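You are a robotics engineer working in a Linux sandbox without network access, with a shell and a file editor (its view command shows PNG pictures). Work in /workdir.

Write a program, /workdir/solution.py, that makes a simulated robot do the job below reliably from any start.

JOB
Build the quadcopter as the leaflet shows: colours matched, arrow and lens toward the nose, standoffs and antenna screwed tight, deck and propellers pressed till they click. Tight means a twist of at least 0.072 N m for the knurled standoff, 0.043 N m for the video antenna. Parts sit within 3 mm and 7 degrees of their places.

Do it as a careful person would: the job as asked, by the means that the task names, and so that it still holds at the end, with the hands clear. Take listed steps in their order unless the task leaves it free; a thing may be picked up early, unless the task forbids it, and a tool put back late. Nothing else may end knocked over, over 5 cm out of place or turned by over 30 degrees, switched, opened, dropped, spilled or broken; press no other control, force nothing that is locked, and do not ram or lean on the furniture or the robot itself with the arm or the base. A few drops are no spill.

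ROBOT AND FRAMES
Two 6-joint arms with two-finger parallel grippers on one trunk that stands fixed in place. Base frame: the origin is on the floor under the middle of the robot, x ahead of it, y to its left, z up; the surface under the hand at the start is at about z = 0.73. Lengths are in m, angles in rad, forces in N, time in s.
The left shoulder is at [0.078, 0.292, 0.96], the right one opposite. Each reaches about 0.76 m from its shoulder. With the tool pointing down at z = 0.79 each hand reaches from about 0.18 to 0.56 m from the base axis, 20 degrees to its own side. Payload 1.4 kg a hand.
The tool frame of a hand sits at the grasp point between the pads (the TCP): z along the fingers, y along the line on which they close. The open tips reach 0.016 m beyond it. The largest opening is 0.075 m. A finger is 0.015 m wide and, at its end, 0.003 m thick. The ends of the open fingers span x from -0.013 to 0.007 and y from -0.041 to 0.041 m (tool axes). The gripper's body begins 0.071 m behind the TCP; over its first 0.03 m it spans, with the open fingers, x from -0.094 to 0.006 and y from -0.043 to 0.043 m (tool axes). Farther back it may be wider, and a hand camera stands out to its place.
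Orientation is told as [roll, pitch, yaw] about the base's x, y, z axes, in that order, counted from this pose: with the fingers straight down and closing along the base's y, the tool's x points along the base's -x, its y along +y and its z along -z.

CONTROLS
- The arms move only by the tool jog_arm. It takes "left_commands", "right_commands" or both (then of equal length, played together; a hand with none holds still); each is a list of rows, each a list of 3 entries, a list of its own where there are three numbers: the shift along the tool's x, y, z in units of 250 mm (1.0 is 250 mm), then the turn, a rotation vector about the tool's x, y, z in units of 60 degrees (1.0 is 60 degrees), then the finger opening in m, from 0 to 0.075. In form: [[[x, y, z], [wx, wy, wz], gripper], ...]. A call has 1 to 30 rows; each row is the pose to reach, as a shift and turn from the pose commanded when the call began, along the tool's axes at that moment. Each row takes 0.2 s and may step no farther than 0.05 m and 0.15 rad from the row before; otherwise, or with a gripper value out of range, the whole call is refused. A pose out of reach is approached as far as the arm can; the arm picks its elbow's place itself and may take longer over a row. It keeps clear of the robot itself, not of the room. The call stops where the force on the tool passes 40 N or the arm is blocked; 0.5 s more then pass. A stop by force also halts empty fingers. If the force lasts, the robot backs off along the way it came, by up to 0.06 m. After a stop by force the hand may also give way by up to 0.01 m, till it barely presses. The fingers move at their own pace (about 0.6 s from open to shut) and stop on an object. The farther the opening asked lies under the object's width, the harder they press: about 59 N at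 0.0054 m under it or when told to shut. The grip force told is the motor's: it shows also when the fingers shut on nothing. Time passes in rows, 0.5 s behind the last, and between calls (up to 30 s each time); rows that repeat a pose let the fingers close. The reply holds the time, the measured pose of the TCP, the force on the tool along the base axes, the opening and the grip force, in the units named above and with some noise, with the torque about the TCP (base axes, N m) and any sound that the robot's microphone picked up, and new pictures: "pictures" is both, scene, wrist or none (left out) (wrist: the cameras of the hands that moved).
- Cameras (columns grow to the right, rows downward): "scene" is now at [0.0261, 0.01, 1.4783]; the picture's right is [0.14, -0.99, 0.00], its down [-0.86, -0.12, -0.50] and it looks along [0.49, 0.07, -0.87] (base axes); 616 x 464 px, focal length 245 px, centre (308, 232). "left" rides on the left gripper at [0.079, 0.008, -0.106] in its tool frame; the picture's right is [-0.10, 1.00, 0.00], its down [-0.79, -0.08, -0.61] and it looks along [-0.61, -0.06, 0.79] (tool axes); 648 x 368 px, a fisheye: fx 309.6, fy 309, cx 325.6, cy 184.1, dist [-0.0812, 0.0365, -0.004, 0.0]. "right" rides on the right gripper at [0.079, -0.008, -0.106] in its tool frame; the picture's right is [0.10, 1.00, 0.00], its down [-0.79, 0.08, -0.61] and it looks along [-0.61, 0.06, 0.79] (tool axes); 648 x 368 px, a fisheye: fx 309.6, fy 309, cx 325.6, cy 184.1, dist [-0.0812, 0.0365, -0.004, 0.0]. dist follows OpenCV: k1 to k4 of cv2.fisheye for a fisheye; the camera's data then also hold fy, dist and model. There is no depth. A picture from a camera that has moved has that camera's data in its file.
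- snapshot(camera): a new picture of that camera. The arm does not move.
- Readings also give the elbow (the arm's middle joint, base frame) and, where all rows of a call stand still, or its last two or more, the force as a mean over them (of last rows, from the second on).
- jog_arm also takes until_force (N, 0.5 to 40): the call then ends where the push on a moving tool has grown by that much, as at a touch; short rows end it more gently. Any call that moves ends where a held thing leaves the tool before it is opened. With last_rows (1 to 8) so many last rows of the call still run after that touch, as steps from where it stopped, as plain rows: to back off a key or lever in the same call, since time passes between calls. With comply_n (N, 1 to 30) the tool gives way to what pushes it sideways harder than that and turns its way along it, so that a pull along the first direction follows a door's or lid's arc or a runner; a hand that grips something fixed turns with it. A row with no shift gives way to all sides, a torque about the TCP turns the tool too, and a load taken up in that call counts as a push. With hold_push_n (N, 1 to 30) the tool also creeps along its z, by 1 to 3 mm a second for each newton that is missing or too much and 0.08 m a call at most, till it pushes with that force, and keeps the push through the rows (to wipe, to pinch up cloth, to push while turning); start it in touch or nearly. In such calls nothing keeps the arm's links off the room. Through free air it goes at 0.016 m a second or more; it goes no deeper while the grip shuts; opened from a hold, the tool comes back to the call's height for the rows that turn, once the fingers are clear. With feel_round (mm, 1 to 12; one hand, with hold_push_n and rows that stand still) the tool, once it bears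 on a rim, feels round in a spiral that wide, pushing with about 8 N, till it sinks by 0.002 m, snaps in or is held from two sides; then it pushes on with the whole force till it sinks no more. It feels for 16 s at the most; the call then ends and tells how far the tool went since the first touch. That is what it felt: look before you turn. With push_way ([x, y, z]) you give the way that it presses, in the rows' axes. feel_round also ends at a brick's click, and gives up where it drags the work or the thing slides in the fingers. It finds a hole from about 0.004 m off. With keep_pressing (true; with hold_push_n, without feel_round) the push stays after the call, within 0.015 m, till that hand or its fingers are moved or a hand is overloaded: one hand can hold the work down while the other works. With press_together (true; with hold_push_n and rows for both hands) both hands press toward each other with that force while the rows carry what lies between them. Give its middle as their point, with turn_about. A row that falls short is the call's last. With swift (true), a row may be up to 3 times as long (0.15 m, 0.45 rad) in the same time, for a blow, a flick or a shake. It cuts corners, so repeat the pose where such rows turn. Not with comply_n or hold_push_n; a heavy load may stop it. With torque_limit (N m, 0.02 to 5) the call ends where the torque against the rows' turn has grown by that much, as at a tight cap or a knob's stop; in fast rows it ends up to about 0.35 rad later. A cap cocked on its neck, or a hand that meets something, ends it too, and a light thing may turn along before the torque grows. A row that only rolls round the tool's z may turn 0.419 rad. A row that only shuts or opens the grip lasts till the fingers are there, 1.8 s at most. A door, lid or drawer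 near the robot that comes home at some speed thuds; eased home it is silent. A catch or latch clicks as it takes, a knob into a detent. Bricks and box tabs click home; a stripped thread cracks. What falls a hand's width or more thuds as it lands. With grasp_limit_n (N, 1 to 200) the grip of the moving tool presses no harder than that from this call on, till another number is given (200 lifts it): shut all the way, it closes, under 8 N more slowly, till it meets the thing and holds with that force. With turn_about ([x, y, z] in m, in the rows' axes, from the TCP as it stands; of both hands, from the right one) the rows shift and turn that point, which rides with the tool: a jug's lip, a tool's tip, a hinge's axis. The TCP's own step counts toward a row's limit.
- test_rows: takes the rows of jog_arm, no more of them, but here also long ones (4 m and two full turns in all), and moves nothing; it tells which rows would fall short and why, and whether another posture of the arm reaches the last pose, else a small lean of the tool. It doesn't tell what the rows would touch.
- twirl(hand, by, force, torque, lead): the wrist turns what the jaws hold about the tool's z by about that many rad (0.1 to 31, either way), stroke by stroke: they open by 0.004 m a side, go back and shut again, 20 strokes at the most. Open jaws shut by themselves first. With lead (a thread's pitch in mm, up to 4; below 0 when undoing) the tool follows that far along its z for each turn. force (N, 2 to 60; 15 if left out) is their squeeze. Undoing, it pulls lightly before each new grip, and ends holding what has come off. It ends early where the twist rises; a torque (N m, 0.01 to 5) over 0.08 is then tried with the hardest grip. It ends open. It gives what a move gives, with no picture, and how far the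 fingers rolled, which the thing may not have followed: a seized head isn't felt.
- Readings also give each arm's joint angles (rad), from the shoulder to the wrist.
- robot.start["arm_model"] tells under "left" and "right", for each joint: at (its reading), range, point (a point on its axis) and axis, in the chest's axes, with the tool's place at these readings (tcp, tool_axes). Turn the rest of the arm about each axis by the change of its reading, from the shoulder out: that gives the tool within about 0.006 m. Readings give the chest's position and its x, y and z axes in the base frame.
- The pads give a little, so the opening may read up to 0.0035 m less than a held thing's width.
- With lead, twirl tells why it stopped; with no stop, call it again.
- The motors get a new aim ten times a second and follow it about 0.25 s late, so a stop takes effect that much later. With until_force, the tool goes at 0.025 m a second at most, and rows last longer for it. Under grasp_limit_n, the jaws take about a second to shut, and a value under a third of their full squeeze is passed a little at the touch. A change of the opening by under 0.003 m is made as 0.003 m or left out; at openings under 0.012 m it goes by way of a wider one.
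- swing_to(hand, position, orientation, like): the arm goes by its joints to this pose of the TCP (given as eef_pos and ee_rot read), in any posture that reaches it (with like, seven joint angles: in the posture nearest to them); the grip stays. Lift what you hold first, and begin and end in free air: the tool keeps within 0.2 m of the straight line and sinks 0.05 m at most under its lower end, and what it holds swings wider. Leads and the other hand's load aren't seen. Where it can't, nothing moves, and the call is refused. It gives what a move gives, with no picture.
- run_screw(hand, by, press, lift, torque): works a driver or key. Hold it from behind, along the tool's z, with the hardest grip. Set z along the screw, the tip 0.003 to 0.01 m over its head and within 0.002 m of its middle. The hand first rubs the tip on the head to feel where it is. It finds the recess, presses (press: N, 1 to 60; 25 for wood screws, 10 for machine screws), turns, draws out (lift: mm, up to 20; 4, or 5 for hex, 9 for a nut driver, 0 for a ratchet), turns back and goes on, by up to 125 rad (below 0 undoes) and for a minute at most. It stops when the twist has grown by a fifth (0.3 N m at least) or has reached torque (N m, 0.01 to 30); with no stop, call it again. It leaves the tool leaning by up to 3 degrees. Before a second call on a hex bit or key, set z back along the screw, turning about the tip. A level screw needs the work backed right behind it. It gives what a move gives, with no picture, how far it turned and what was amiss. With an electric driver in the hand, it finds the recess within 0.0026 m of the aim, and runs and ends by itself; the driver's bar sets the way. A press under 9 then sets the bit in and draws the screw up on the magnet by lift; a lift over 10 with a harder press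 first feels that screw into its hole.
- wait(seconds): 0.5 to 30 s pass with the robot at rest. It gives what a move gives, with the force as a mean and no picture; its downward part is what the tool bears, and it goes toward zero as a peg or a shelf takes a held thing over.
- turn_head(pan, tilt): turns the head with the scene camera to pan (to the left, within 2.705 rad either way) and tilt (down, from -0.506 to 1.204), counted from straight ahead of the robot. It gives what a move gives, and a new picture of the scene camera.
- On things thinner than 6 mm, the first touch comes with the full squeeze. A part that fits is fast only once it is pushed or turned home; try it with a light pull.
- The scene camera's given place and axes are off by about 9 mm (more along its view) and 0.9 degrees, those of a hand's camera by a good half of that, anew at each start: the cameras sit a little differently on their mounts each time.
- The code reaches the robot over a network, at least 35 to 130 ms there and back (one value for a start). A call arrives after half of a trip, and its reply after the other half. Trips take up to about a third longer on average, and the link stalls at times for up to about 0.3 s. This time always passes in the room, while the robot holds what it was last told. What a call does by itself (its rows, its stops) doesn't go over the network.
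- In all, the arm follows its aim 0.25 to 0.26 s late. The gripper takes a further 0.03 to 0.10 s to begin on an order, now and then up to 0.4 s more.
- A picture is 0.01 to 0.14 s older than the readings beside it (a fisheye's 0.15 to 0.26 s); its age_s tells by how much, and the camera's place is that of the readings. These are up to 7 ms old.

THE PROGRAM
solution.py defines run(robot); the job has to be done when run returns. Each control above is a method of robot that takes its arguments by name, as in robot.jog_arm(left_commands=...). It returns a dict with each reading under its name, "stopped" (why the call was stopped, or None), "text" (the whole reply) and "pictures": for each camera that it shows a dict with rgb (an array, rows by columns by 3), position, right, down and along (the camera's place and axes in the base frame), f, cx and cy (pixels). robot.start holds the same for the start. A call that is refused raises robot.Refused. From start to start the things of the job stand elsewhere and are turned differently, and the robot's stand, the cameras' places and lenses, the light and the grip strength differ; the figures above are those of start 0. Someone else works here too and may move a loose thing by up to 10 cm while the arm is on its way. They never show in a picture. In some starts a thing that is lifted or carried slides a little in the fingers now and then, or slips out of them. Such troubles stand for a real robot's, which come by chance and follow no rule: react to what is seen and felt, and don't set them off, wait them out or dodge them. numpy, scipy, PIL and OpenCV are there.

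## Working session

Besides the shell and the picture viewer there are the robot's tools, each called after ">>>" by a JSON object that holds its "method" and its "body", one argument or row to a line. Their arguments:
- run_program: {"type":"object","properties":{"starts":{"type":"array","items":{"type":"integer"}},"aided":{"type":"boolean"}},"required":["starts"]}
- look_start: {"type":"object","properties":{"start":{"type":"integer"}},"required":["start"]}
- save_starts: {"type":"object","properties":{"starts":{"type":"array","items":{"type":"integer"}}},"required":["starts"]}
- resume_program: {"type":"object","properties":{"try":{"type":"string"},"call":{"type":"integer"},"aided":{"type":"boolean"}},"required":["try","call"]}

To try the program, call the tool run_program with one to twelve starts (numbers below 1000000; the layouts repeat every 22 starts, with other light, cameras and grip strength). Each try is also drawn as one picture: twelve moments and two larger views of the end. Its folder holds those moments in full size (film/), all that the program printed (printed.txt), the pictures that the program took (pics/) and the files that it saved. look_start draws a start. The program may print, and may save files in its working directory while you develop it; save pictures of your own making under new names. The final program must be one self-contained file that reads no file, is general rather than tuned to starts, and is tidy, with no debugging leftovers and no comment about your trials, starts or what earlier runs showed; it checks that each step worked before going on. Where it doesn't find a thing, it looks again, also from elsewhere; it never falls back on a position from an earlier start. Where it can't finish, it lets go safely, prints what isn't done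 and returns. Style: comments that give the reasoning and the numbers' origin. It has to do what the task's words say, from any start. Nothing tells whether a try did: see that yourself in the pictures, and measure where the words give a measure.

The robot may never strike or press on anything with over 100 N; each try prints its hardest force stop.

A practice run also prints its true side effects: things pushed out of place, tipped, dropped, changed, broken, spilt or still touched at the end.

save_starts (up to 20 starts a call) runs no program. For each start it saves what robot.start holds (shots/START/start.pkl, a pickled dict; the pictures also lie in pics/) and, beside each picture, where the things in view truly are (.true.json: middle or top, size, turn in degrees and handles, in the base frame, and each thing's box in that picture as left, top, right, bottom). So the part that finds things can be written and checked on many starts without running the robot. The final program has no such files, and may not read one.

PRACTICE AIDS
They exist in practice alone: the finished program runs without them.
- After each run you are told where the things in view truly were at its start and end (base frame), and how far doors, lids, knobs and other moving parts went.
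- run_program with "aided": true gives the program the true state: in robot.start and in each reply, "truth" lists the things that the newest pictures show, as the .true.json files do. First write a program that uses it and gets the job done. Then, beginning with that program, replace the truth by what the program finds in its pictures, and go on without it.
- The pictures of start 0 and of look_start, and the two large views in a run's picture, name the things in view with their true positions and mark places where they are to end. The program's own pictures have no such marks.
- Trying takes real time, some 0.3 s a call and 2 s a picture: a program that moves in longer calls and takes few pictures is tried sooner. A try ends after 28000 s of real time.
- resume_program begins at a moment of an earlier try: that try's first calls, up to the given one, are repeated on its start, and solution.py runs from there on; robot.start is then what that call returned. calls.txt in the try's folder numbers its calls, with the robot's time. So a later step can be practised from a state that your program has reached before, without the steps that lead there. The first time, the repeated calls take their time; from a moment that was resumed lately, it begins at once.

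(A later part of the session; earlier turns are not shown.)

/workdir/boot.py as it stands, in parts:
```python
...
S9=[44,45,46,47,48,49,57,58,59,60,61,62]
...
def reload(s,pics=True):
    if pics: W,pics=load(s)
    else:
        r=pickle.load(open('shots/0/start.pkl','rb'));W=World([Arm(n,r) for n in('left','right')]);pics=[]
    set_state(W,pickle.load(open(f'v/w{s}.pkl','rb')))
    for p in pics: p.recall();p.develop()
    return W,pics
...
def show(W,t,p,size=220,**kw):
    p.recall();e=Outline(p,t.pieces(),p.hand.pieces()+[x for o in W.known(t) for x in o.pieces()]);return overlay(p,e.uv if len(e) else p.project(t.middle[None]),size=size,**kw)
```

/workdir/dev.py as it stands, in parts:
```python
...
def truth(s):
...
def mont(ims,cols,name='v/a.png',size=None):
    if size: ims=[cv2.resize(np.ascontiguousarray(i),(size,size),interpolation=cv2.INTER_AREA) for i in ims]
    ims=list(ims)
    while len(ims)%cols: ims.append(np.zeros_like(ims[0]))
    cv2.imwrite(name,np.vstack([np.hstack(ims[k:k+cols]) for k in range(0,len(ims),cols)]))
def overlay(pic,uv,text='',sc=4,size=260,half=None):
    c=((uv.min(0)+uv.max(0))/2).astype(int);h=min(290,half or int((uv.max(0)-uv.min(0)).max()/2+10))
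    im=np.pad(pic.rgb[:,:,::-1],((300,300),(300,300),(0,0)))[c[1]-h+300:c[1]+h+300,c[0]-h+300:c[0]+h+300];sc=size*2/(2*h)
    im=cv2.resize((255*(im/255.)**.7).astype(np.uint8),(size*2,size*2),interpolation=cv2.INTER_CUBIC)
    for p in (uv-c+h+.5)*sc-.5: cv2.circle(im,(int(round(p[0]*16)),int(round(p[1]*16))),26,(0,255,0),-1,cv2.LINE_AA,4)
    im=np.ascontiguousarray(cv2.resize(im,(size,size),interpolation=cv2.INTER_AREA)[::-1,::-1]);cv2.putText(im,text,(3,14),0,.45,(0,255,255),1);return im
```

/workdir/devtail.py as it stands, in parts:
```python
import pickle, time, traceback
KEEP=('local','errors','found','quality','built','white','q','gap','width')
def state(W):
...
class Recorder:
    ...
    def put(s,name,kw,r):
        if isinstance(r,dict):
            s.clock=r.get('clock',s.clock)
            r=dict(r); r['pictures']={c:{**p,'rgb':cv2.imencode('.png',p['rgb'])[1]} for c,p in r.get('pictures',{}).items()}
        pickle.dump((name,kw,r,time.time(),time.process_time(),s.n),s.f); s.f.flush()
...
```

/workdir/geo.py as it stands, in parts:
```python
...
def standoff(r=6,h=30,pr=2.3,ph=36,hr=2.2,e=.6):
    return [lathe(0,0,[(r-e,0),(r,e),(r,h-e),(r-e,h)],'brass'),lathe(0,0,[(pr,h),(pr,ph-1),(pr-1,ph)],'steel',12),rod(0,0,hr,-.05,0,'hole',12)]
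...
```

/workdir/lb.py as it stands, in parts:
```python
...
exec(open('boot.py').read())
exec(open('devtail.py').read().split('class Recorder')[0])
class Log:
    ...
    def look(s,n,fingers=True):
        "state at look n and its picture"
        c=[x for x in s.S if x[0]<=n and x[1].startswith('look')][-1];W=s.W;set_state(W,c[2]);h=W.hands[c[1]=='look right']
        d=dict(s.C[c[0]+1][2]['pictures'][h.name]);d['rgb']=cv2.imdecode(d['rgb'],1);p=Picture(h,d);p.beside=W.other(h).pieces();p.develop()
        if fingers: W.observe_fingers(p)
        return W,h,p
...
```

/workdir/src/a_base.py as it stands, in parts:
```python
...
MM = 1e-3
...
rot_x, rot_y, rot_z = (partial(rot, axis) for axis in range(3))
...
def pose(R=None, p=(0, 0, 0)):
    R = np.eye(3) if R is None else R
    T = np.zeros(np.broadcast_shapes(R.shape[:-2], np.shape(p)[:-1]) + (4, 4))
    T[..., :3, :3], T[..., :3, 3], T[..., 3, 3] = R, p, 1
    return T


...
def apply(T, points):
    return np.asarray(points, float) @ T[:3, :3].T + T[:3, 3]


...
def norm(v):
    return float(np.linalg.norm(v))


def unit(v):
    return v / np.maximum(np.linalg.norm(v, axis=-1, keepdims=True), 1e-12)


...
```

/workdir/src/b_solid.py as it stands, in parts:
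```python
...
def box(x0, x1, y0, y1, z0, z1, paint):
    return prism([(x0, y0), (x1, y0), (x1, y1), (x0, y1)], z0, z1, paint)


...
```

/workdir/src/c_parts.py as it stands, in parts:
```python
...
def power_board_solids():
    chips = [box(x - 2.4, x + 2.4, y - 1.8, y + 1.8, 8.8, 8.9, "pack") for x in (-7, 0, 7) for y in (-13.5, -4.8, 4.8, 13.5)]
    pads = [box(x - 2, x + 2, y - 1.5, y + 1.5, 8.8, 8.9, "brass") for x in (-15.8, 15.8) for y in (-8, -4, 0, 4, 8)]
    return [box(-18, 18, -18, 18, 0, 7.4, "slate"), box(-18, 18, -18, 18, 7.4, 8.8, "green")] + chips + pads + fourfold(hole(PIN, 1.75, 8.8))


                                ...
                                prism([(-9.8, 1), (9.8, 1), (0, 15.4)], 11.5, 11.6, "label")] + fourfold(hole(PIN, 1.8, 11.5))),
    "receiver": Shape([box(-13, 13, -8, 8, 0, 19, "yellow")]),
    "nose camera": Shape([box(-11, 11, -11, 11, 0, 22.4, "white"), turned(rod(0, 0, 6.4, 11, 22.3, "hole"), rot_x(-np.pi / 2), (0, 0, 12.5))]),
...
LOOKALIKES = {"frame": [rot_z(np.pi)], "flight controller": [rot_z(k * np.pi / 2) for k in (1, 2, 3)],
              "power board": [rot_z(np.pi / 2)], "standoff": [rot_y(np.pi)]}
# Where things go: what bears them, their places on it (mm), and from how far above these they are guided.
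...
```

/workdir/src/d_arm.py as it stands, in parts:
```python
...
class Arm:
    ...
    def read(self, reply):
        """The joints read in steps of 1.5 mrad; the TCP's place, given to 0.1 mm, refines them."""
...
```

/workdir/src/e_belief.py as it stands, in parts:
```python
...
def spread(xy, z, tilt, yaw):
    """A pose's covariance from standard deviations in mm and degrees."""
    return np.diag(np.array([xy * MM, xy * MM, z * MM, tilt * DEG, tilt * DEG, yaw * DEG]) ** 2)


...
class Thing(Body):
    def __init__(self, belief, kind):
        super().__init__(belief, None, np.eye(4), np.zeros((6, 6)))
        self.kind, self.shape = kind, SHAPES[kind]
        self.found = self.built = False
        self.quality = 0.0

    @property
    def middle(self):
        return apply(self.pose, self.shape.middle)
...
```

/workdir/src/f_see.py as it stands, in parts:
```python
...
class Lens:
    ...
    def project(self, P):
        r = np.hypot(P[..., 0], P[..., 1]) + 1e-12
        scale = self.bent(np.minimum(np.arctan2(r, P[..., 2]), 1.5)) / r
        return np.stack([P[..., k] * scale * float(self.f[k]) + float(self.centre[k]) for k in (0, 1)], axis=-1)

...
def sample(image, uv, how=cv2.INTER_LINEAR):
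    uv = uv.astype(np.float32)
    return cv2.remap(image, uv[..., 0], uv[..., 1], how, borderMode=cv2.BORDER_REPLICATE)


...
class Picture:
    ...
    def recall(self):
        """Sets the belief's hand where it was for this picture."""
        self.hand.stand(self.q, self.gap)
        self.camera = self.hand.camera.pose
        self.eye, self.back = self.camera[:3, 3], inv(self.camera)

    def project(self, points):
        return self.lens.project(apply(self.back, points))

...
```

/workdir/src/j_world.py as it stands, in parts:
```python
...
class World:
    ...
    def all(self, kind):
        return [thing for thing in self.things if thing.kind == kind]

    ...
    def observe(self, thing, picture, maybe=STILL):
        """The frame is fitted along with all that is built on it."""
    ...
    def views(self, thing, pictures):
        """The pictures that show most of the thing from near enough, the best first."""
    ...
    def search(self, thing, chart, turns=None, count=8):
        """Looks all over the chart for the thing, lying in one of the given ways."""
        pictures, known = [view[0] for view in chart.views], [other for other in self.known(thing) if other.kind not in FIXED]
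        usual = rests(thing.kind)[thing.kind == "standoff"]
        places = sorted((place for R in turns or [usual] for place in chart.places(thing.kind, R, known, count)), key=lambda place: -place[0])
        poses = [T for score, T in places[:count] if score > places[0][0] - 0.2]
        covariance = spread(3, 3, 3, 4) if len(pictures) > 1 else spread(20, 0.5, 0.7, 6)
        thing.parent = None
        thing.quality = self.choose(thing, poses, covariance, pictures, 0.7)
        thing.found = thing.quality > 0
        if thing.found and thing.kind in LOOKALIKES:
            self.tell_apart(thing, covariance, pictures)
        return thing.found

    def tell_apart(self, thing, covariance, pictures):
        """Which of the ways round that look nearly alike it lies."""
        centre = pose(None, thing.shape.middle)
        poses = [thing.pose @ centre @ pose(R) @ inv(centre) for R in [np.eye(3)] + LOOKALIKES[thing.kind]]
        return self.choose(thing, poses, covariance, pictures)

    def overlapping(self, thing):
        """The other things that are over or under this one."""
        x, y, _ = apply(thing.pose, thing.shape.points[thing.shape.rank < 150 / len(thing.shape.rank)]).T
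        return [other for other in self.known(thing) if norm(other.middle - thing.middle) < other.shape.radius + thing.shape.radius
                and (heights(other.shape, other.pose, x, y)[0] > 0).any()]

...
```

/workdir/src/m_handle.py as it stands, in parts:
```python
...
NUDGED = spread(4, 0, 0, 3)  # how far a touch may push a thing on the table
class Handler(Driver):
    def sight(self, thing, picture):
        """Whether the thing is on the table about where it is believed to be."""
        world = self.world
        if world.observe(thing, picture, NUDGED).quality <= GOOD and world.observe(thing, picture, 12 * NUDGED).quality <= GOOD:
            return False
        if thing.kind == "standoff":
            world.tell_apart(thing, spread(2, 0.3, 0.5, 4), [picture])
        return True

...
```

View /workdir/start0/pics/000_scene.png

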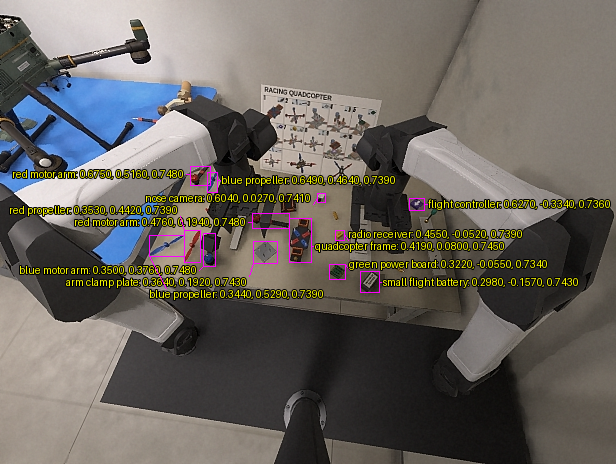

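View /workdir/runs/010_start44/film.png

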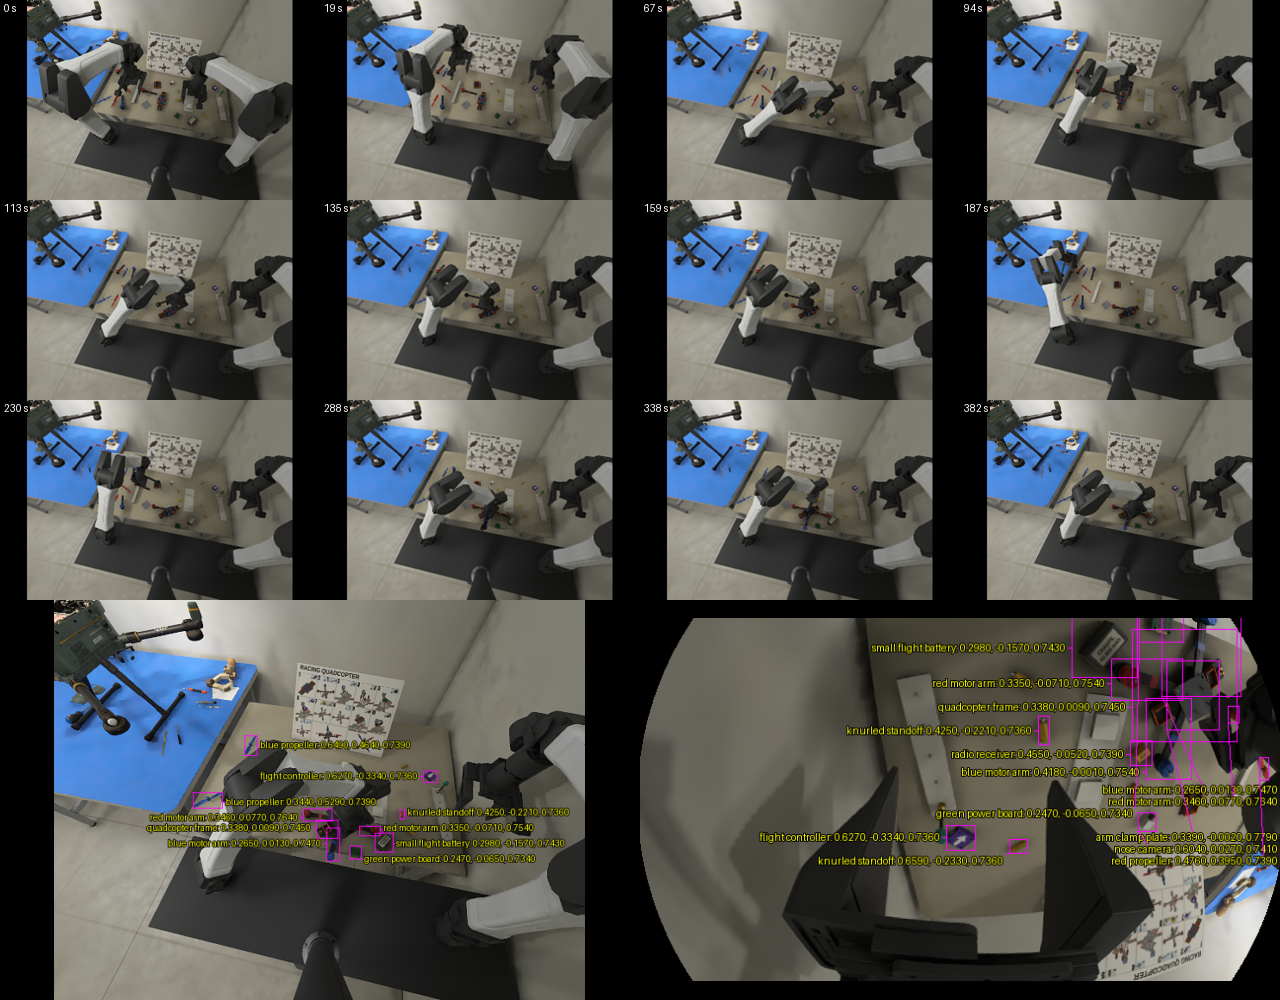

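```bash
cd /workdir && cat runs/010_start44/log.txt | grep -v "fit fingers" | grep -n "STEP\|TROUBLE\|off seat\|STOP\|SOUND\|plan" | head -90; cat runs/010_start44/calls.txt | sed -n 100,135p | cut -c1-200; cat t2.py t4.py learn.py learn2.py tm.py
```

```text
2:32 27 STEP frame
3:32 27  plan power board [323 -53 734] left lean 0 cost 5.2 to None [248 -62 730] pad [0.0 0.0 9.9]
11:49 88  plan frame [420 82 746] left lean 0 cost 2.4 to 0 [340 10 730] pad [0.0 0.0 17.3]
19:66 114 STEP red arm
20:66 114  plan red arm [477 197 748] left lean 0 cost 3.1 to 1 [343 8 730] pad [62.8 0.0 20.6]
27:75 131    off seat [-0.4 -2.2 42.0][0.6 0.1 -0.6]
31:77 133    off seat [-0.8 -1.1 21.2][-0.2 0.2 -0.3]
35:84 140    off seat [-0.1 1.5 11.8][0.1 0.1 0.3]
39:86 142    off seat [0.0 0.4 2.1][0.1 -0.2 0.1]
43:88 144    off seat [1.0 0.4 18.9][-0.1 -0.3 0.1]
47:95 151    off seat [-1.2 -0.3 17.8][0.0 0.2 -0.4]
51:97 154    off seat [-1.0 -1.4 17.1][0.0 0.1 -0.3]
55:99 155    off seat [-1.8 0.9 18.1][0.3 0.4 -0.1]
59:106 162    off seat [3.8 -0.4 18.1][-0.4 -0.6 0.4]
63:108 165    off seat [3.5 -1.1 17.6][-0.4 -0.5 0.3]
67:110 166    off seat [-2.8 2.6 18.5][0.3 0.6 -0.2]
71:117 173    off seat [0.6 -3.1 17.9][-0.2 -0.3 -0.0]
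75:119 175    off seat [0.9 -3.4 17.6][-0.5 -0.2 0.1]
79:123 180 STEP red arm
80:123 180  plan red arm [673 521 748] left lean 37 cost 13.3 to None [488 185 714] pad [127.3 0.0 31.9]
88:141 210  plan red arm [488 246 763] left lean 10 cost 3.1 to 0 [343 8 730] pad [62.8 0.0 20.6]
91:145 221  plan red arm [487 250 760] left lean 13 cost 3.1 to 0 [343 8 730] pad [62.8 0.0 20.6]
98:155 242    off seat [0.9 0.2 39.1][0.1 0.6 -0.6]
102:157 243    off seat [-1.2 -0.5 18.8][0.0 -0.4 -0.4]
106:161 248    off seat [-0.9 -1.0 18.4][0.1 -0.1 -0.1]
110:163 250    off seat [-0.8 -1.2 17.4][0.2 -0.4 -0.1]
114:165 251    off seat [-3.4 2.5 20.3][0.7 0.2 -0.1]
118:172 258    off seat [-0.4 1.0 12.6][0.1 0.1 0.3]
122:174 260    off seat [0.5 0.2 2.0][-0.1 -0.1 0.1]
126:178 264 STEP blue arm
127:178 264  plan blue arm [350 380 748] left lean 0 cost 3.1 to 1 [342 7 730] pad [62.8 0.0 20.6]
134:189 286    off seat [-0.3 -0.2 43.0][-0.0 -0.2 0.5]
138:191 288    off seat [-2.9 2.2 17.3][0.4 0.4 0.0]
142:195 292    off seat [-0.5 0.4 13.3][-0.0 -0.1 0.1]
146:197 294    off seat [-0.2 0.2 1.4][-0.1 -0.1 -0.2]
150:201 298 STEP blue arm
151:201 298  plan blue arm [639 392 748] left lean 30 cost 3.9 to 0 [343 7 730] pad [62.8 0.0 20.6]
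158:209 314    off seat [-1.5 -0.6 38.5][0.6 -0.5 -0.5]
162:211 316    off seat [-0.0 0.9 20.1][0.2 -0.1 0.2]
166:217 322    off seat [2.6 -0.9 16.4][-0.3 -0.4 0.1]
170:219 324    off seat [3.1 -1.2 15.9][-0.2 -0.5 -0.1]
174:221 325    off seat [-1.5 1.6 17.4][0.3 0.3 0.0]
178:228 333    off seat [1.1 -1.9 16.4][-0.0 -0.4 0.1]
182:230 335    off seat [1.6 -1.9 16.1][-0.4 -0.2 -0.3]
186:232 336    off seat [-0.9 1.2 17.0][0.2 0.2 0.3]
190:239 343    off seat [-0.4 0.8 13.0][-0.2 -0.0 -0.2]
194:241 345    off seat [0.6 0.4 0.8][0.1 -0.3 0.1]
198:245 350 STEP clamp plate
199:245 350  plan clamp plate [365 194 743] left lean 0 cost 3.3 to 0 [343 8 750] pad [0.0 0.0 6.5]
206:256 375    off seat [-1.3 -0.3 35.8][1.1 -0.1 -0.3]
211:258 377 TROUBLE the frame isn't where it was
100 156.8 s jog_arm
101 157.8 s jog_arm
102 158.8 s jog_arm
103 160.0 s jog_arm
104 161.1 s jog_arm
105 162.5 s jog_arm
106 162.6 s snapshot
107 164.7 s jog_arm
108 164.8 s snapshot
109 166.1 s jog_arm
110 166.3 s snapshot
111 167.6 s jog_arm
112 168.6 s jog_arm
113 169.6 s jog_arm
114 170.6 s jog_arm
115 171.6 s jog_arm
116 173.2 s jog_arm
117 173.3 s snapshot
118 175.4 s jog_arm
119 175.5 s snapshot
120 176.8 s jog_arm
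121 178.4 s jog_arm
122 179.5 s wait
123 179.7 s snapshot
124 187.0 s jog_arm
125 188.1 s wait
126 188.2 s snapshot
127 189.7 s jog_arm
128 190.8 s jog_arm
129 191.8 s jog_arm
130 193.4 s jog_arm
131 194.5 s wait
132 200.5 s jog_arm
133 201.6 s wait
134 201.7 s snapshot
135 203.3 s jog_arm
exec(open('boot.py').read())
for s in map(int,sys.argv[1:]):
    W,pics=load(s);t=time.time();W.take_stock(pics);print(s,round(time.time()-t),compare(W,s),flush=True)
    pickle.dump(state(W),open(f'v/w{s}.pkl','wb'))
exec(open('lb.py').read())
ims=[];L=Log('010_58')
for n in (57,64,71):
    W,h,p=L.look(n);t=min(W.all('standoff'),key=lambda t:norm(t.middle-h.pose[:3,3]));c=pose(None,(0,0,.015))
    t.put(t.parent,t.pose@c@pose(rot_y(np.pi))@inv(c),spread(2,.5,1,3));f=W.observe(t,p);print(f.quality,f.support,f.paints);ims.append(show(W,t,p,400,half=42))
    e=apply(inv(t.pose),p.eye);T=t.pose@pose(rot_z(np.arctan2(e[1],e[0])+np.pi/2));ims.append(ortho(p,T,22,0,axes=(0,2),centre=(0,18),grid=5))
mont(ims[::2]+ims[1::2],3)
exec(open('boot.py').read())
D={};Q={}
for s in map(int,sys.argv[2:]):
    W,pics=reload(s)
    b=W.all('battery')[0];T=[t for t in truth(s) if t[0]=='battery'][0][1];b.found=W.choose(b,[T],spread(8,2,1,3),pics)>0;b.quality=.7
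    for t in W.known(W.leaflet):
        if t.quality<.55: continue
        for p in W.views(t,pics)[:3]:
            f=W.observe(t,p)
            if f.quality>GOOD:
                Q.setdefault(t.kind,[]).append((f.support,f.paints))
                p.recall();D.setdefault(t.kind,[]).append(pixels(p,t.pieces(),p.hand.pieces()+p.beside+[x for o in W.known(t) for x in o.pieces()]))
pickle.dump((D,Q),open(f'v/px{sys.argv[1]}.pkl','wb'))
exec(open('boot.py').read())
D={};Q={}
for k in (0,1):
    d,q=pickle.load(open(f'v/px{k}.pkl','rb'))
    for kind in d: D.setdefault(kind,[]).extend(d[kind]);Q.setdefault(kind,[]).extend(q[kind])
names=list(PAINTS);np.set_printoptions(precision=3)
for kind in D:
    X=np.vstack(D[kind]);print(kind,np.mean(Q[kind],0))
    for pa in np.unique(X[:,0]).astype(int):
        x=X[X[:,0]==pa]
        if len(x)<150: continue
        top=x[x[:,1]>.7,2];side=x[x[:,1]<.4,2];h=np.median(x[:,3:],0);u=unit(h);sd=lambda v:(np.percentile(v,88)-np.percentile(v,12))/2.35 if len(v)>20 else 0
        print('   %-7s'%names[pa],len(x),np.array([np.median(top) if len(top) else 0,np.median(side) if len(side) else 0,sd(top),*h,sd(x[:,3:]@u),sd(x[:,3:]@[-u[1],u[0]])]),TONES[pa])
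import sys,collections
from rd import calls
for run in sys.argv[1:]:
    C=calls(run,False);T=collections.Counter();N=collections.Counter();R=collections.Counter();ck=C[0][2]['clock']
    for a,b in zip(C,C[1:]):
        cpu=b[4]-a[4];T[b[0]]+=b[3]-a[3]-cpu;N[b[0]]+=1;T['cpu']+=cpu
        if isinstance(b[2],dict) and 'clock' in b[2]: R[b[0]]+=b[2]['clock']-ck-min(cpu,30);ck=b[2]['clock']
    print(run,round(C[-1][3]-C[0][3]),{k:(N[k],round(v),round(R[k])) for k,v in T.items()})
```

```bash
cd /workdir && cat > t4.py <<'EOF'
exec(open('boot.py').read())
ims=[]
for s in S9[:8]:
    W,pics=reload(s)
    for t in W.all('standoff'):
        if not t.found: continue
        for p in W.views(t,pics)[:1]:
            W.observe(t,p);p.recall()
            uv=p.project(apply(t.pose,[[0,0,-.006],[0,0,.036]]))
            im=overlay(p,uv,'%d %.0f'%(s,norm(p.eye-t.middle)*1000),size=160,half=32);ims.append(im)
mont(ims,8)
EOF
time ./py t4.py
```

```text
real	0m8.749s
user	0m6.900s
sys	0m1.788s
```

View /workdir/v/a.png

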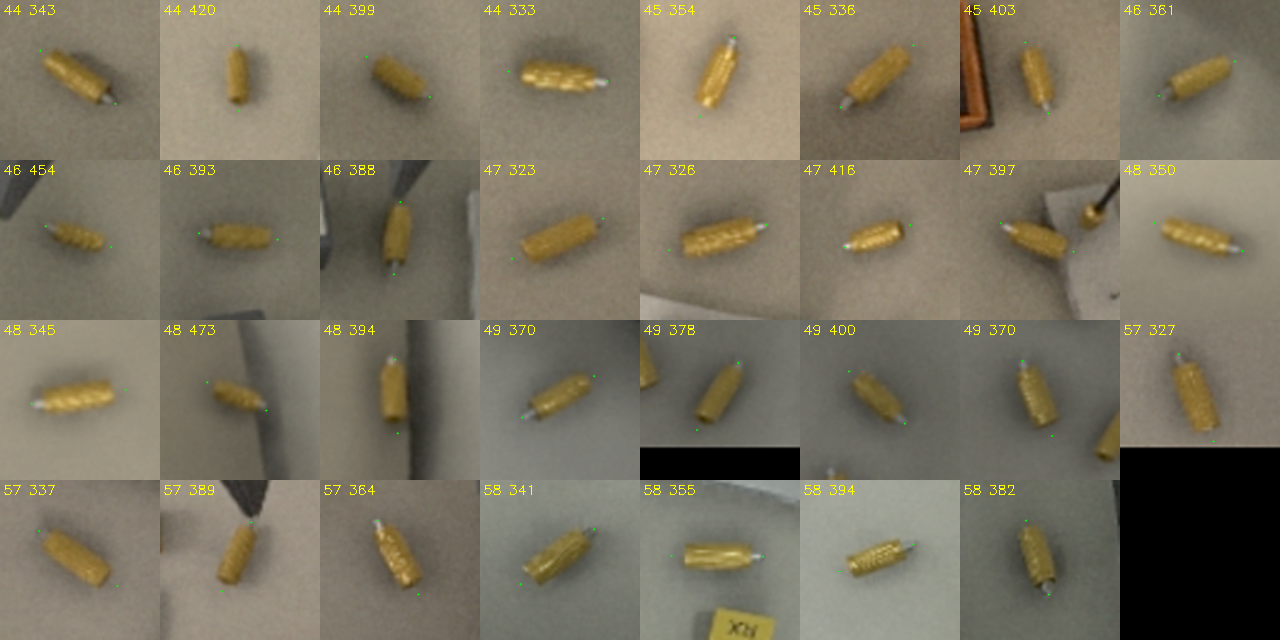

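```bash
cd /workdir && cat > t4.py <<'EOF'
exec(open('lb.py').read())
def ends(t,p):
    p.recall();T=t.pose;axis=T[:3,2];mid=apply(T,(0,0,.015));sight=unit(mid-p.eye);across=unit(np.cross(axis,sight));out=[]
    for way in (1,-1):
        P=mid+way*axis*np.array([17,18,19,20])[:,None,None]*MM+across*np.array([-5,-4,-1.2,0,1.2,4,5])[:,None]*MM
        uv=p.project(P);c=sample(p.colour,uv,cv2.INTER_CUBIC)
        ridge=c[:,2:5]-c[:,[0,1,5,6]].mean(axis=1,keepdims=True)
        face=-way*axis@sight
        F=mid+way*axis*.015+across*np.array([-4,-3.5,-.7,0,.7,3.5,4])[:,None]*MM;f=sample(p.colour,p.project(F[None]),cv2.INTER_CUBIC)[0]
        fr=f[2:5].mean(0)-f[[0,1,5,6]].mean(0)
        out.append('%5.2f L%4.0f b%4.0f|f %4.0f %4.0f'%(face,100*np.sqrt((ridge[...,0]**2).mean()),-100*ridge[...,2].mean(),100*fr[0],-100*fr[2]))
    return '%3.0f  '%(norm(mid-p.eye)*1000)+'    '.join(out)
for s in S9[:3]:
    W,pics=reload(s)
    for t in W.all('standoff'):
        if not t.found: continue
        print(s)
        for p in W.views(t,pics)[:4]:
            W.observe(t,p);print('  ',ends(t,p))
L=Log('010_58')
for n in (57,64,71):
    W,h,p=L.look(n);t=min(W.all('standoff'),key=lambda t:norm(t.middle-h.pose[:3,3]));W.observe(t,p,NUDGED);print(ends(t,p))
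EOF
time ./py t4.py
```

```text
44
   342  -0.30 L   3 b  -7|f   13  -14     0.30 L  16 b   4|f   40    4
   346   0.08 L   3 b  -2|f   10   -9    -0.08 L  19 b   4|f   34   -3
   346  -0.09 L   4 b  -2|f    1   -6     0.09 L  41 b   7|f   32    2
   348   0.31 L   4 b  -4|f   -4  -10    -0.31 L   6 b  -6|f    9  -13
44
   422   0.54 L  14 b  -5|f  -15   -7    -0.54 L  13 b  -8|f  -10  -11
   432   0.65 L  16 b  -5|f  -13   -7    -0.65 L   9 b -11|f    1  -12
   441   0.65 L  19 b  -6|f  -18   -5    -0.65 L   9 b -11|f   -1  -10
   451   0.44 L   9 b  -2|f  -15   -6    -0.44 L  14 b  -6|f  -10   -9
44
   399  -0.17 L  10 b  -1|f    8   -6     0.17 L   5 b  -0|f   -8   -6
   399  -0.48 L   3 b  -6|f    0  -10     0.48 L   9 b  -4|f  -20  -10
   429  -0.41 L   6 b  -5|f   -0  -10     0.41 L   6 b  -3|f  -13   -8
   500  -0.59 L   7 b  -9|f   -1  -11     0.59 L  11 b  -5|f  -16   -9
44
   333  -0.05 L  57 b  10|f   36   -4     0.05 L   5 b   0|f   10   -8
   344  -0.01 L  47 b   9|f    6   -0     0.01 L   3 b   0|f   -9   -3
   363   0.37 L  16 b   0|f   36    5    -0.37 L   7 b  -9|f    5  -11
   366   0.37 L   9 b   2|f   14    4    -0.37 L   3 b  -8|f   11  -15
45
   354  -0.00 L  20 b   6|f   37   -3     0.00 L   2 b  -1|f   21   -7
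   376   0.41 L  23 b   7|f   38   11    -0.41 L   7 b -12|f   36  -15
   381   0.19 L  44 b  10|f   57   11    -0.19 L   2 b  -3|f   26  -10
   432   0.02 L  17 b   4|f   34   -3    -0.02 L   3 b  -2|f   18   -9
45
   335  -0.24 L   7 b  -5|f    4  -10     0.24 L  30 b   7|f   25    4
   355   0.12 L   7 b  -2|f   -3   -6    -0.12 L  18 b   1|f   11   -5
   415   0.62 L  17 b  -5|f   -6   -5    -0.62 L  76 b  -4|f   51  -11
   481  -0.59 L   4 b -14|f    3  -12     0.59 L  24 b   3|f   33    5
45
   404   0.22 L  23 b   5|f   33    6    -0.22 L   3 b  -4|f   16  -10
   413   0.49 L  22 b   6|f   42   12    -0.49 L  10 b -12|f   14  -13
   436   0.05 L  33 b   7|f   39   -4    -0.05 L   4 b  -3|f   21   -9
   478   0.36 L   2 b   2|f   10    1    -0.36 L   2 b  -8|f    5  -11
46
   362   0.39 L  10 b   3|f   22    5    -0.39 L   5 b -10|f    5  -14
   367   0.32 L   7 b   1|f   20    6    -0.32 L   3 b  -8|f   10  -13
   386   0.49 L   2 b   4|f   16    7    -0.49 L   7 b -11|f    5  -14
   446   0.67 L  22 b   6|f   29    7    -0.67 L   5 b -13|f    1  -13
46
   455   0.14 L  16 b   3|f   21    0    -0.14 L   3 b  -3|f    8  -10
   502  -0.06 L   5 b   0|f   10   -5     0.06 L   1 b  -1|f    3   -6
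   451   0.34 L  36 b   5|f   30    2    -0.34 L   1 b   0|f   -2    1
   538   0.19 L  13 b   3|f   11    0    -0.19 L   1 b   0|f    2    0
46
   392  -0.27 L   2 b  -5|f    9   -9     0.27 L  17 b   2|f   26    1
   396  -0.47 L   4 b  -9|f    6  -13     0.47 L  30 b   5|f   27    6
   431  -0.06 L   3 b  -2|f   -1   -4     0.06 L  22 b   5|f   20   -2
   478  -0.42 L   5 b  -9|f    7  -13     0.42 L  25 b   6|f   14    2
46
   390   0.49 L  13 b   5|f   33    9    -0.49 L  17 b -14|f   19  -15
   379   0.27 L  15 b   2|f   36    0    -0.27 L   6 b  -5|f    9  -10
   405   0.14 L  10 b   1|f   19   -1    -0.14 L   4 b  -4|f    5   -9
   441   0.46 L  26 b   3|f   46    7    -0.46 L   9 b -11|f   15  -12
186   0.44 L   9 b  -3|f  -44   12    -0.44 L  13 b -11|f   -2   -3
149   0.56 L  13 b  -9|f  -37   16    -0.56 L  15 b -12|f   -8   -1
188   0.44 L   7 b  -5|f  -35    2    -0.44 L  20 b -12|f    0   -5
real	0m5.129s
user	0m3.716s
sys	0m1.408s
```

```bash
cd /workdir && ./py - <<'EOF'
import re
def sub(f,a,b):
    s=open(f).read();assert a in s,(f,a);open(f,'w').write(s.replace(a,b))
sub('src/c_parts.py','''    chips = [box(x - 2.4, x + 2.4, y - 1.8, y + 1.8, 8.8, 8.9, "pack") for x in (-7, 0, 7) for y in (-13.5, -4.8, 4.8, 13.5)]
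    pads = [box(x - 2, x + 2, y - 1.5, y + 1.5, 8.8, 8.9, "brass") for x in (-15.8, 15.8) for y in (-8, -4, 0, 4, 8)]
''','''    chips = [box(x - 2.4, x + 2.4, y - 2, y + 2, 8.8, 8.9, "chip") for x in (-7, 0, 7) for y in (-13, -5, 5, 13)]
    pads = [box(x - 2.1, x + 2.1, -9.5, 9.5, 8.8, 8.9, "pad") for x in (-15.6, 15.6)]
''')
sub('src/b_paint.py','''    "pack":''','''    "chip": (-0.75, -0.88, 0.2, -0.1, 0.0, 0.08, 0.05),
    "pad": (-0.25, -0.40, 0.22, 0.05, 0.35, 0.10, 0.08),
    "pack":''')
sub('src/c_parts.py','''"power board": [rot_z(np.pi / 2)], "standoff": [rot_y(np.pi)]}''','''"power board": [rot_z(np.pi / 2)]}''')
sub('src/j_world.py','''            self.tell_apart(thing, covariance, pictures)
        return thing.found
''','''            self.tell_apart(thing, covariance, pictures)
        if thing.found and thing.kind == "standoff":
            thing.stud = 0.0
            self.tell_ends(thing, self.views(thing, pictures)[:5])
        return thing.found
''')
sub('src/j_world.py','''    def overlapping(self''','''    def tell_ends(self, standoff, pictures):
        """Turns a standoff end for end if its stud is at the other one. The steel has nearly the table's colour, but
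        from the side it is a ridge, and on the end face it is brighter than the brass, where the bore is darker."""
        middle, axis = apply(standoff.pose, (0, 0, 0.015)), standoff.pose[:3, 2]
        for picture in pictures:
            picture.recall()
            sight = middle - picture.eye
            for way in (1, -1):
                along, across = way * np.array([15, 17, 18, 19, 20]) * MM, np.array([-1, 0, 1, -4.3, -3.5, 3.5, 4.3]) * MM
                points = middle + along[:, None, None] * axis + across[:, None] * unit(np.cross(axis, sight))
                colour = sample(picture.colour, picture.project(points))
                ridge, facing = colour[:, :3].mean(axis=1) - colour[:, 3:].mean(axis=1), -way * axis @ unit(sight)
                signs = (np.clip(facing / 0.4, 0, 1) * ridge[0, 0]
                         + max(1 - abs(facing) / 0.5, 0) * (np.abs(ridge[1:, 0]) - 2 * ridge[1:, 2]).mean())
                standoff.stud += way * np.clip(signs, -0.3, 0.3) * 0.3 / norm(sight)
        if standoff.stud < 0:
            standoff.stud *= -1
            standoff.local = standoff.local @ pose(rot_y(np.pi), (0, 0, 0.03))

    def overlapping(self''')
sub('src/e_belief.py','''        self.quality = 0.0

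    @property
    def middle''','''        self.quality = self.stud = 0.0

    @property
    def middle''')
sub('src/m_handle.py','world.tell_apart(thing, spread(2, 0.3, 0.5, 4), [picture])','world.tell_ends(thing, [picture])')
for f in ('devtail.py','boot.py'): sub(f,"KEEP=('local',","KEEP=('stud','local',")
EOF
(./py t2.py 44 45 46 47 48 49 > v/o1.txt &  ./py t2.py 57 58 59 60 61 62 > v/o2.txt; wait; cat v/o1.txt v/o2.txt)
```

```text
44 27 powb 0.62
45 18 decd 0.61, powb 0.64, stas 0.62, standoff MISSING, nosc 0.74 OFF 9/15
46 21 reda 0.61, decd 0.64, flight controller MISSING, powb 0.56, stas 0.64, clap 0.63
47 21 powb 0.58, recr 0.69 OFF 5/16, stas 0.66, stas 0.58, barb 0.63
48 20 stas 0.58, stas 0.52
49 20 recr 0.60 OFF 6/25, nosc 0.78 OFF 4/8
57 26 powb 0.63, stas 0.61
58 18 stas 0.62
59 20 power board MISSING, stas 0.66, stas 0.63, clap 0.65
60 21 decd 0.65, flic 0.62, powb 0.65, clamp plate MISSING, nose camera MISSING
61 22 powb 0.65, recr 0.52 OFF 11/85, battery MISSING, stas 0.65, stas 0.61
62 20 powb 0.62
```

```bash
cd /workdir && (./py learn.py 0 44 45 46 47 48 49 & ./py learn.py 1 57 58 59 60 61 62; wait; ./py learn2.py)
cat > t4.py <<'EOF'
exec(open('boot.py').read())
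ims=[]
for s,k in ((45,'nose camera'),(47,'receiver'),(49,'receiver'),(49,'nose camera'),(60,'nose camera'),(61,'receiver'),(61,'battery'),(60,'clamp plate')):
    W,pics=reload(s);t=W.all(k)[0];T=[x for x in truth(s) if x[0]==k]
    if T: t.put(None,T[0][1],spread(6,1,1,2));t.found=True
    else: print('no truth',s,k);continue
    for p in W.views(t,pics)[:3]:
        f=W.observe(t,p);ims.append(show(W,t,p,210,text='%d %.2f s%.2f p%.2f'%(s,f.quality,f.support,f.paints)))
mont(ims,6)
EOF
./py t4.py
```

```text
frame [0.647 0.774]
   black   73248 [-0.885 -1.028  0.155 -0.016 -0.105  0.047  0.053] [-0.86  -1.06   0.21  -0.02  -0.09   0.045  0.03 ]
   orange  9328 [-0.296 -0.638  0.135  0.493  0.297  0.083  0.022] [-0.35  -0.66   0.22   0.47   0.28   0.13   0.035]
   red     4550 [-0.437  0.     0.06   0.724 -0.02   0.088  0.019] [-0.47  -0.8    0.22   0.66  -0.005  0.18   0.035]
   blue    4625 [-0.287  0.     0.061 -0.24  -0.652  0.059  0.012] [-0.33 -0.67  0.2  -0.22 -0.59  0.14  0.03]
   steel   549 [ 0.033  0.229  0.18  -0.018 -0.095  0.081  0.083] [-0.05 -0.3   0.35 -0.02 -0.09  0.07  0.09]
   brass   1385 [-0.484 -0.407  0.205  0.145  0.344  0.06   0.016] [-0.2  -0.4   0.22  0.17  0.42  0.09  0.02]
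red arm [0.66  0.799]
   black   43559 [-0.846 -1.053  0.192 -0.024 -0.093  0.03   0.013] [-0.86  -1.06   0.21  -0.02  -0.09   0.045  0.03 ]
   red     32048 [-0.572 -0.732  0.209  0.742 -0.002  0.106  0.025] [-0.47  -0.8    0.22   0.66  -0.005  0.18   0.035]
   steel   195 [-0.102 -0.599  0.211  0.212 -0.044  0.151  0.055] [-0.05 -0.3   0.35 -0.02 -0.09  0.07  0.09]
blue arm [0.69  0.821]
   black   39599 [-0.816 -1.066  0.177 -0.029 -0.102  0.025  0.008] [-0.86  -1.06   0.21  -0.02  -0.09   0.045  0.03 ]
   blue    29400 [-0.395 -0.647  0.19  -0.241 -0.627  0.084  0.016] [-0.33 -0.67  0.2  -0.22 -0.59  0.14  0.03]
   steel   204 [-0.034 -0.534  0.178 -0.088 -0.286  0.135  0.011] [-0.05 -0.3   0.35 -0.02 -0.09  0.07  0.09]
   hole    155 [-1.116 -1.649  0.442  0.001 -0.002  0.048  0.043] [-1.    -1.5    0.3   -0.01  -0.03   0.05   0.035]
red propeller [0.814 0.904]
   red     38559 [-0.456 -0.88   0.186  0.712 -0.006  0.131  0.026] [-0.47  -0.8    0.22   0.66  -0.005  0.18   0.035]
blue propeller [0.769 0.911]
   blue    32619 [-0.348 -0.804  0.179 -0.221 -0.615  0.101  0.016] [-0.33 -0.67  0.2  -0.22 -0.59  0.14  0.03]
deck [0.629 0.708]
   black   35380 [-1.124 -1.055  0.182  0.016 -0.063  0.041  0.078] [-0.86  -1.06   0.21  -0.02  -0.09   0.045  0.03 ]
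   orange  12029 [-0.354 -0.664  0.143  0.505  0.31   0.082  0.025] [-0.35  -0.66   0.22   0.47   0.28   0.13   0.035]
flight controller [0.671 0.767]
   purple  14470 [-0.3   -0.645  0.08   0.11  -0.6    0.094  0.011] [-0.29  -0.6    0.17   0.105 -0.56   0.14   0.022]
   label   2390 [ 0.524  0.     0.068 -0.038 -0.135  0.021  0.011] [ 0.48   0.2    0.16  -0.034 -0.125  0.05   0.025]
power board [0.602 0.64 ]
   green   3679 [-0.615  0.     0.082 -0.389  0.207  0.083  0.035] [-0.64 -0.7   0.2  -0.32  0.19  0.11  0.07]
   slate   178 [ 0.    -0.752  0.    -0.055  0.032  0.032  0.035] [-0.5  -0.74  0.22 -0.05  0.01  0.06  0.05]
   chip    297 [-1.009  0.     0.14  -0.313  0.129  0.07   0.03 ] [-0.75 -0.88  0.2  -0.1   0.    0.08  0.05]
   pad     542 [-0.322  0.     0.119 -0.04   0.289  0.028  0.035] [-0.25 -0.4   0.22  0.05  0.35  0.1   0.08]
receiver [0.638 0.908]
   yellow  8644 [-0.044 -0.388  0.129  0.149  0.543  0.095  0.013] [-0.1  -0.35  0.18  0.15  0.55  0.1   0.02]
battery [0.832 0.914]
   pack    17002 [-0.523 -0.878  0.126 -0.023 -0.063  0.036  0.012] [-0.52  -0.88   0.14  -0.023 -0.065  0.036  0.016]
   print   14912 [ 0.301  0.     0.199 -0.026 -0.043  0.017  0.009] [ 0.32   0.05   0.18  -0.026 -0.048  0.022  0.012]
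antenna [0.697 0.798]
   black   367 [ 0.    -1.163  0.     0.007  0.038  0.06   0.03 ] [-0.86  -1.06   0.21  -0.02  -0.09   0.045  0.03 ]
   brass   923 [-0.143 -0.349  0.293  0.139  0.354  0.068  0.012] [-0.2  -0.4   0.22  0.17  0.42  0.09  0.02]
   teal    4875 [-0.286 -0.362  0.137 -0.48   0.035  0.077  0.022] [-0.29  -0.45   0.18  -0.46   0.035  0.11   0.03 ]
standoff [0.639 0.761]
   steel   165 [ 0.088  0.     0.21  -0.003 -0.018  0.038  0.012] [-0.05 -0.3   0.35 -0.02 -0.09  0.07  0.09]
   brass   18848 [-0.155 -0.285  0.161  0.184  0.467  0.054  0.011] [-0.2  -0.4   0.22  0.17  0.42  0.09  0.02]
clamp plate [0.609 0.877]
   grey    48239 [-0.019 -0.214  0.123 -0.051 -0.119  0.019  0.006] [-0.02  -0.25   0.11  -0.05  -0.116  0.022  0.012]
stand [0.8   0.958]
   white   285297 [ 0.318 -0.01   0.112 -0.03  -0.079  0.01   0.004] [ 0.36  -0.1    0.13  -0.032 -0.078  0.02   0.012]
bar [0.601 0.809]
   white   108351 [ 0.395  0.033  0.098 -0.029 -0.08   0.022  0.004] [ 0.36  -0.1    0.13  -0.032 -0.078  0.02   0.012]
rack [0.742 0.931]
   white   126319 [ 0.324  0.067  0.102 -0.028 -0.062  0.011  0.006] [ 0.36  -0.1    0.13  -0.032 -0.078  0.02   0.012]
nose camera [0.763 0.871]
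   white   9664 [ 0.411 -0.139  0.062 -0.039 -0.09   0.028  0.006] [ 0.36  -0.1    0.13  -0.032 -0.078  0.02   0.012]
   hole    1554 [-1.022 -1.105  0.159 -0.016 -0.055  0.036  0.015] [-1.    -1.5    0.3   -0.01  -0.03   0.05   0.035]
```

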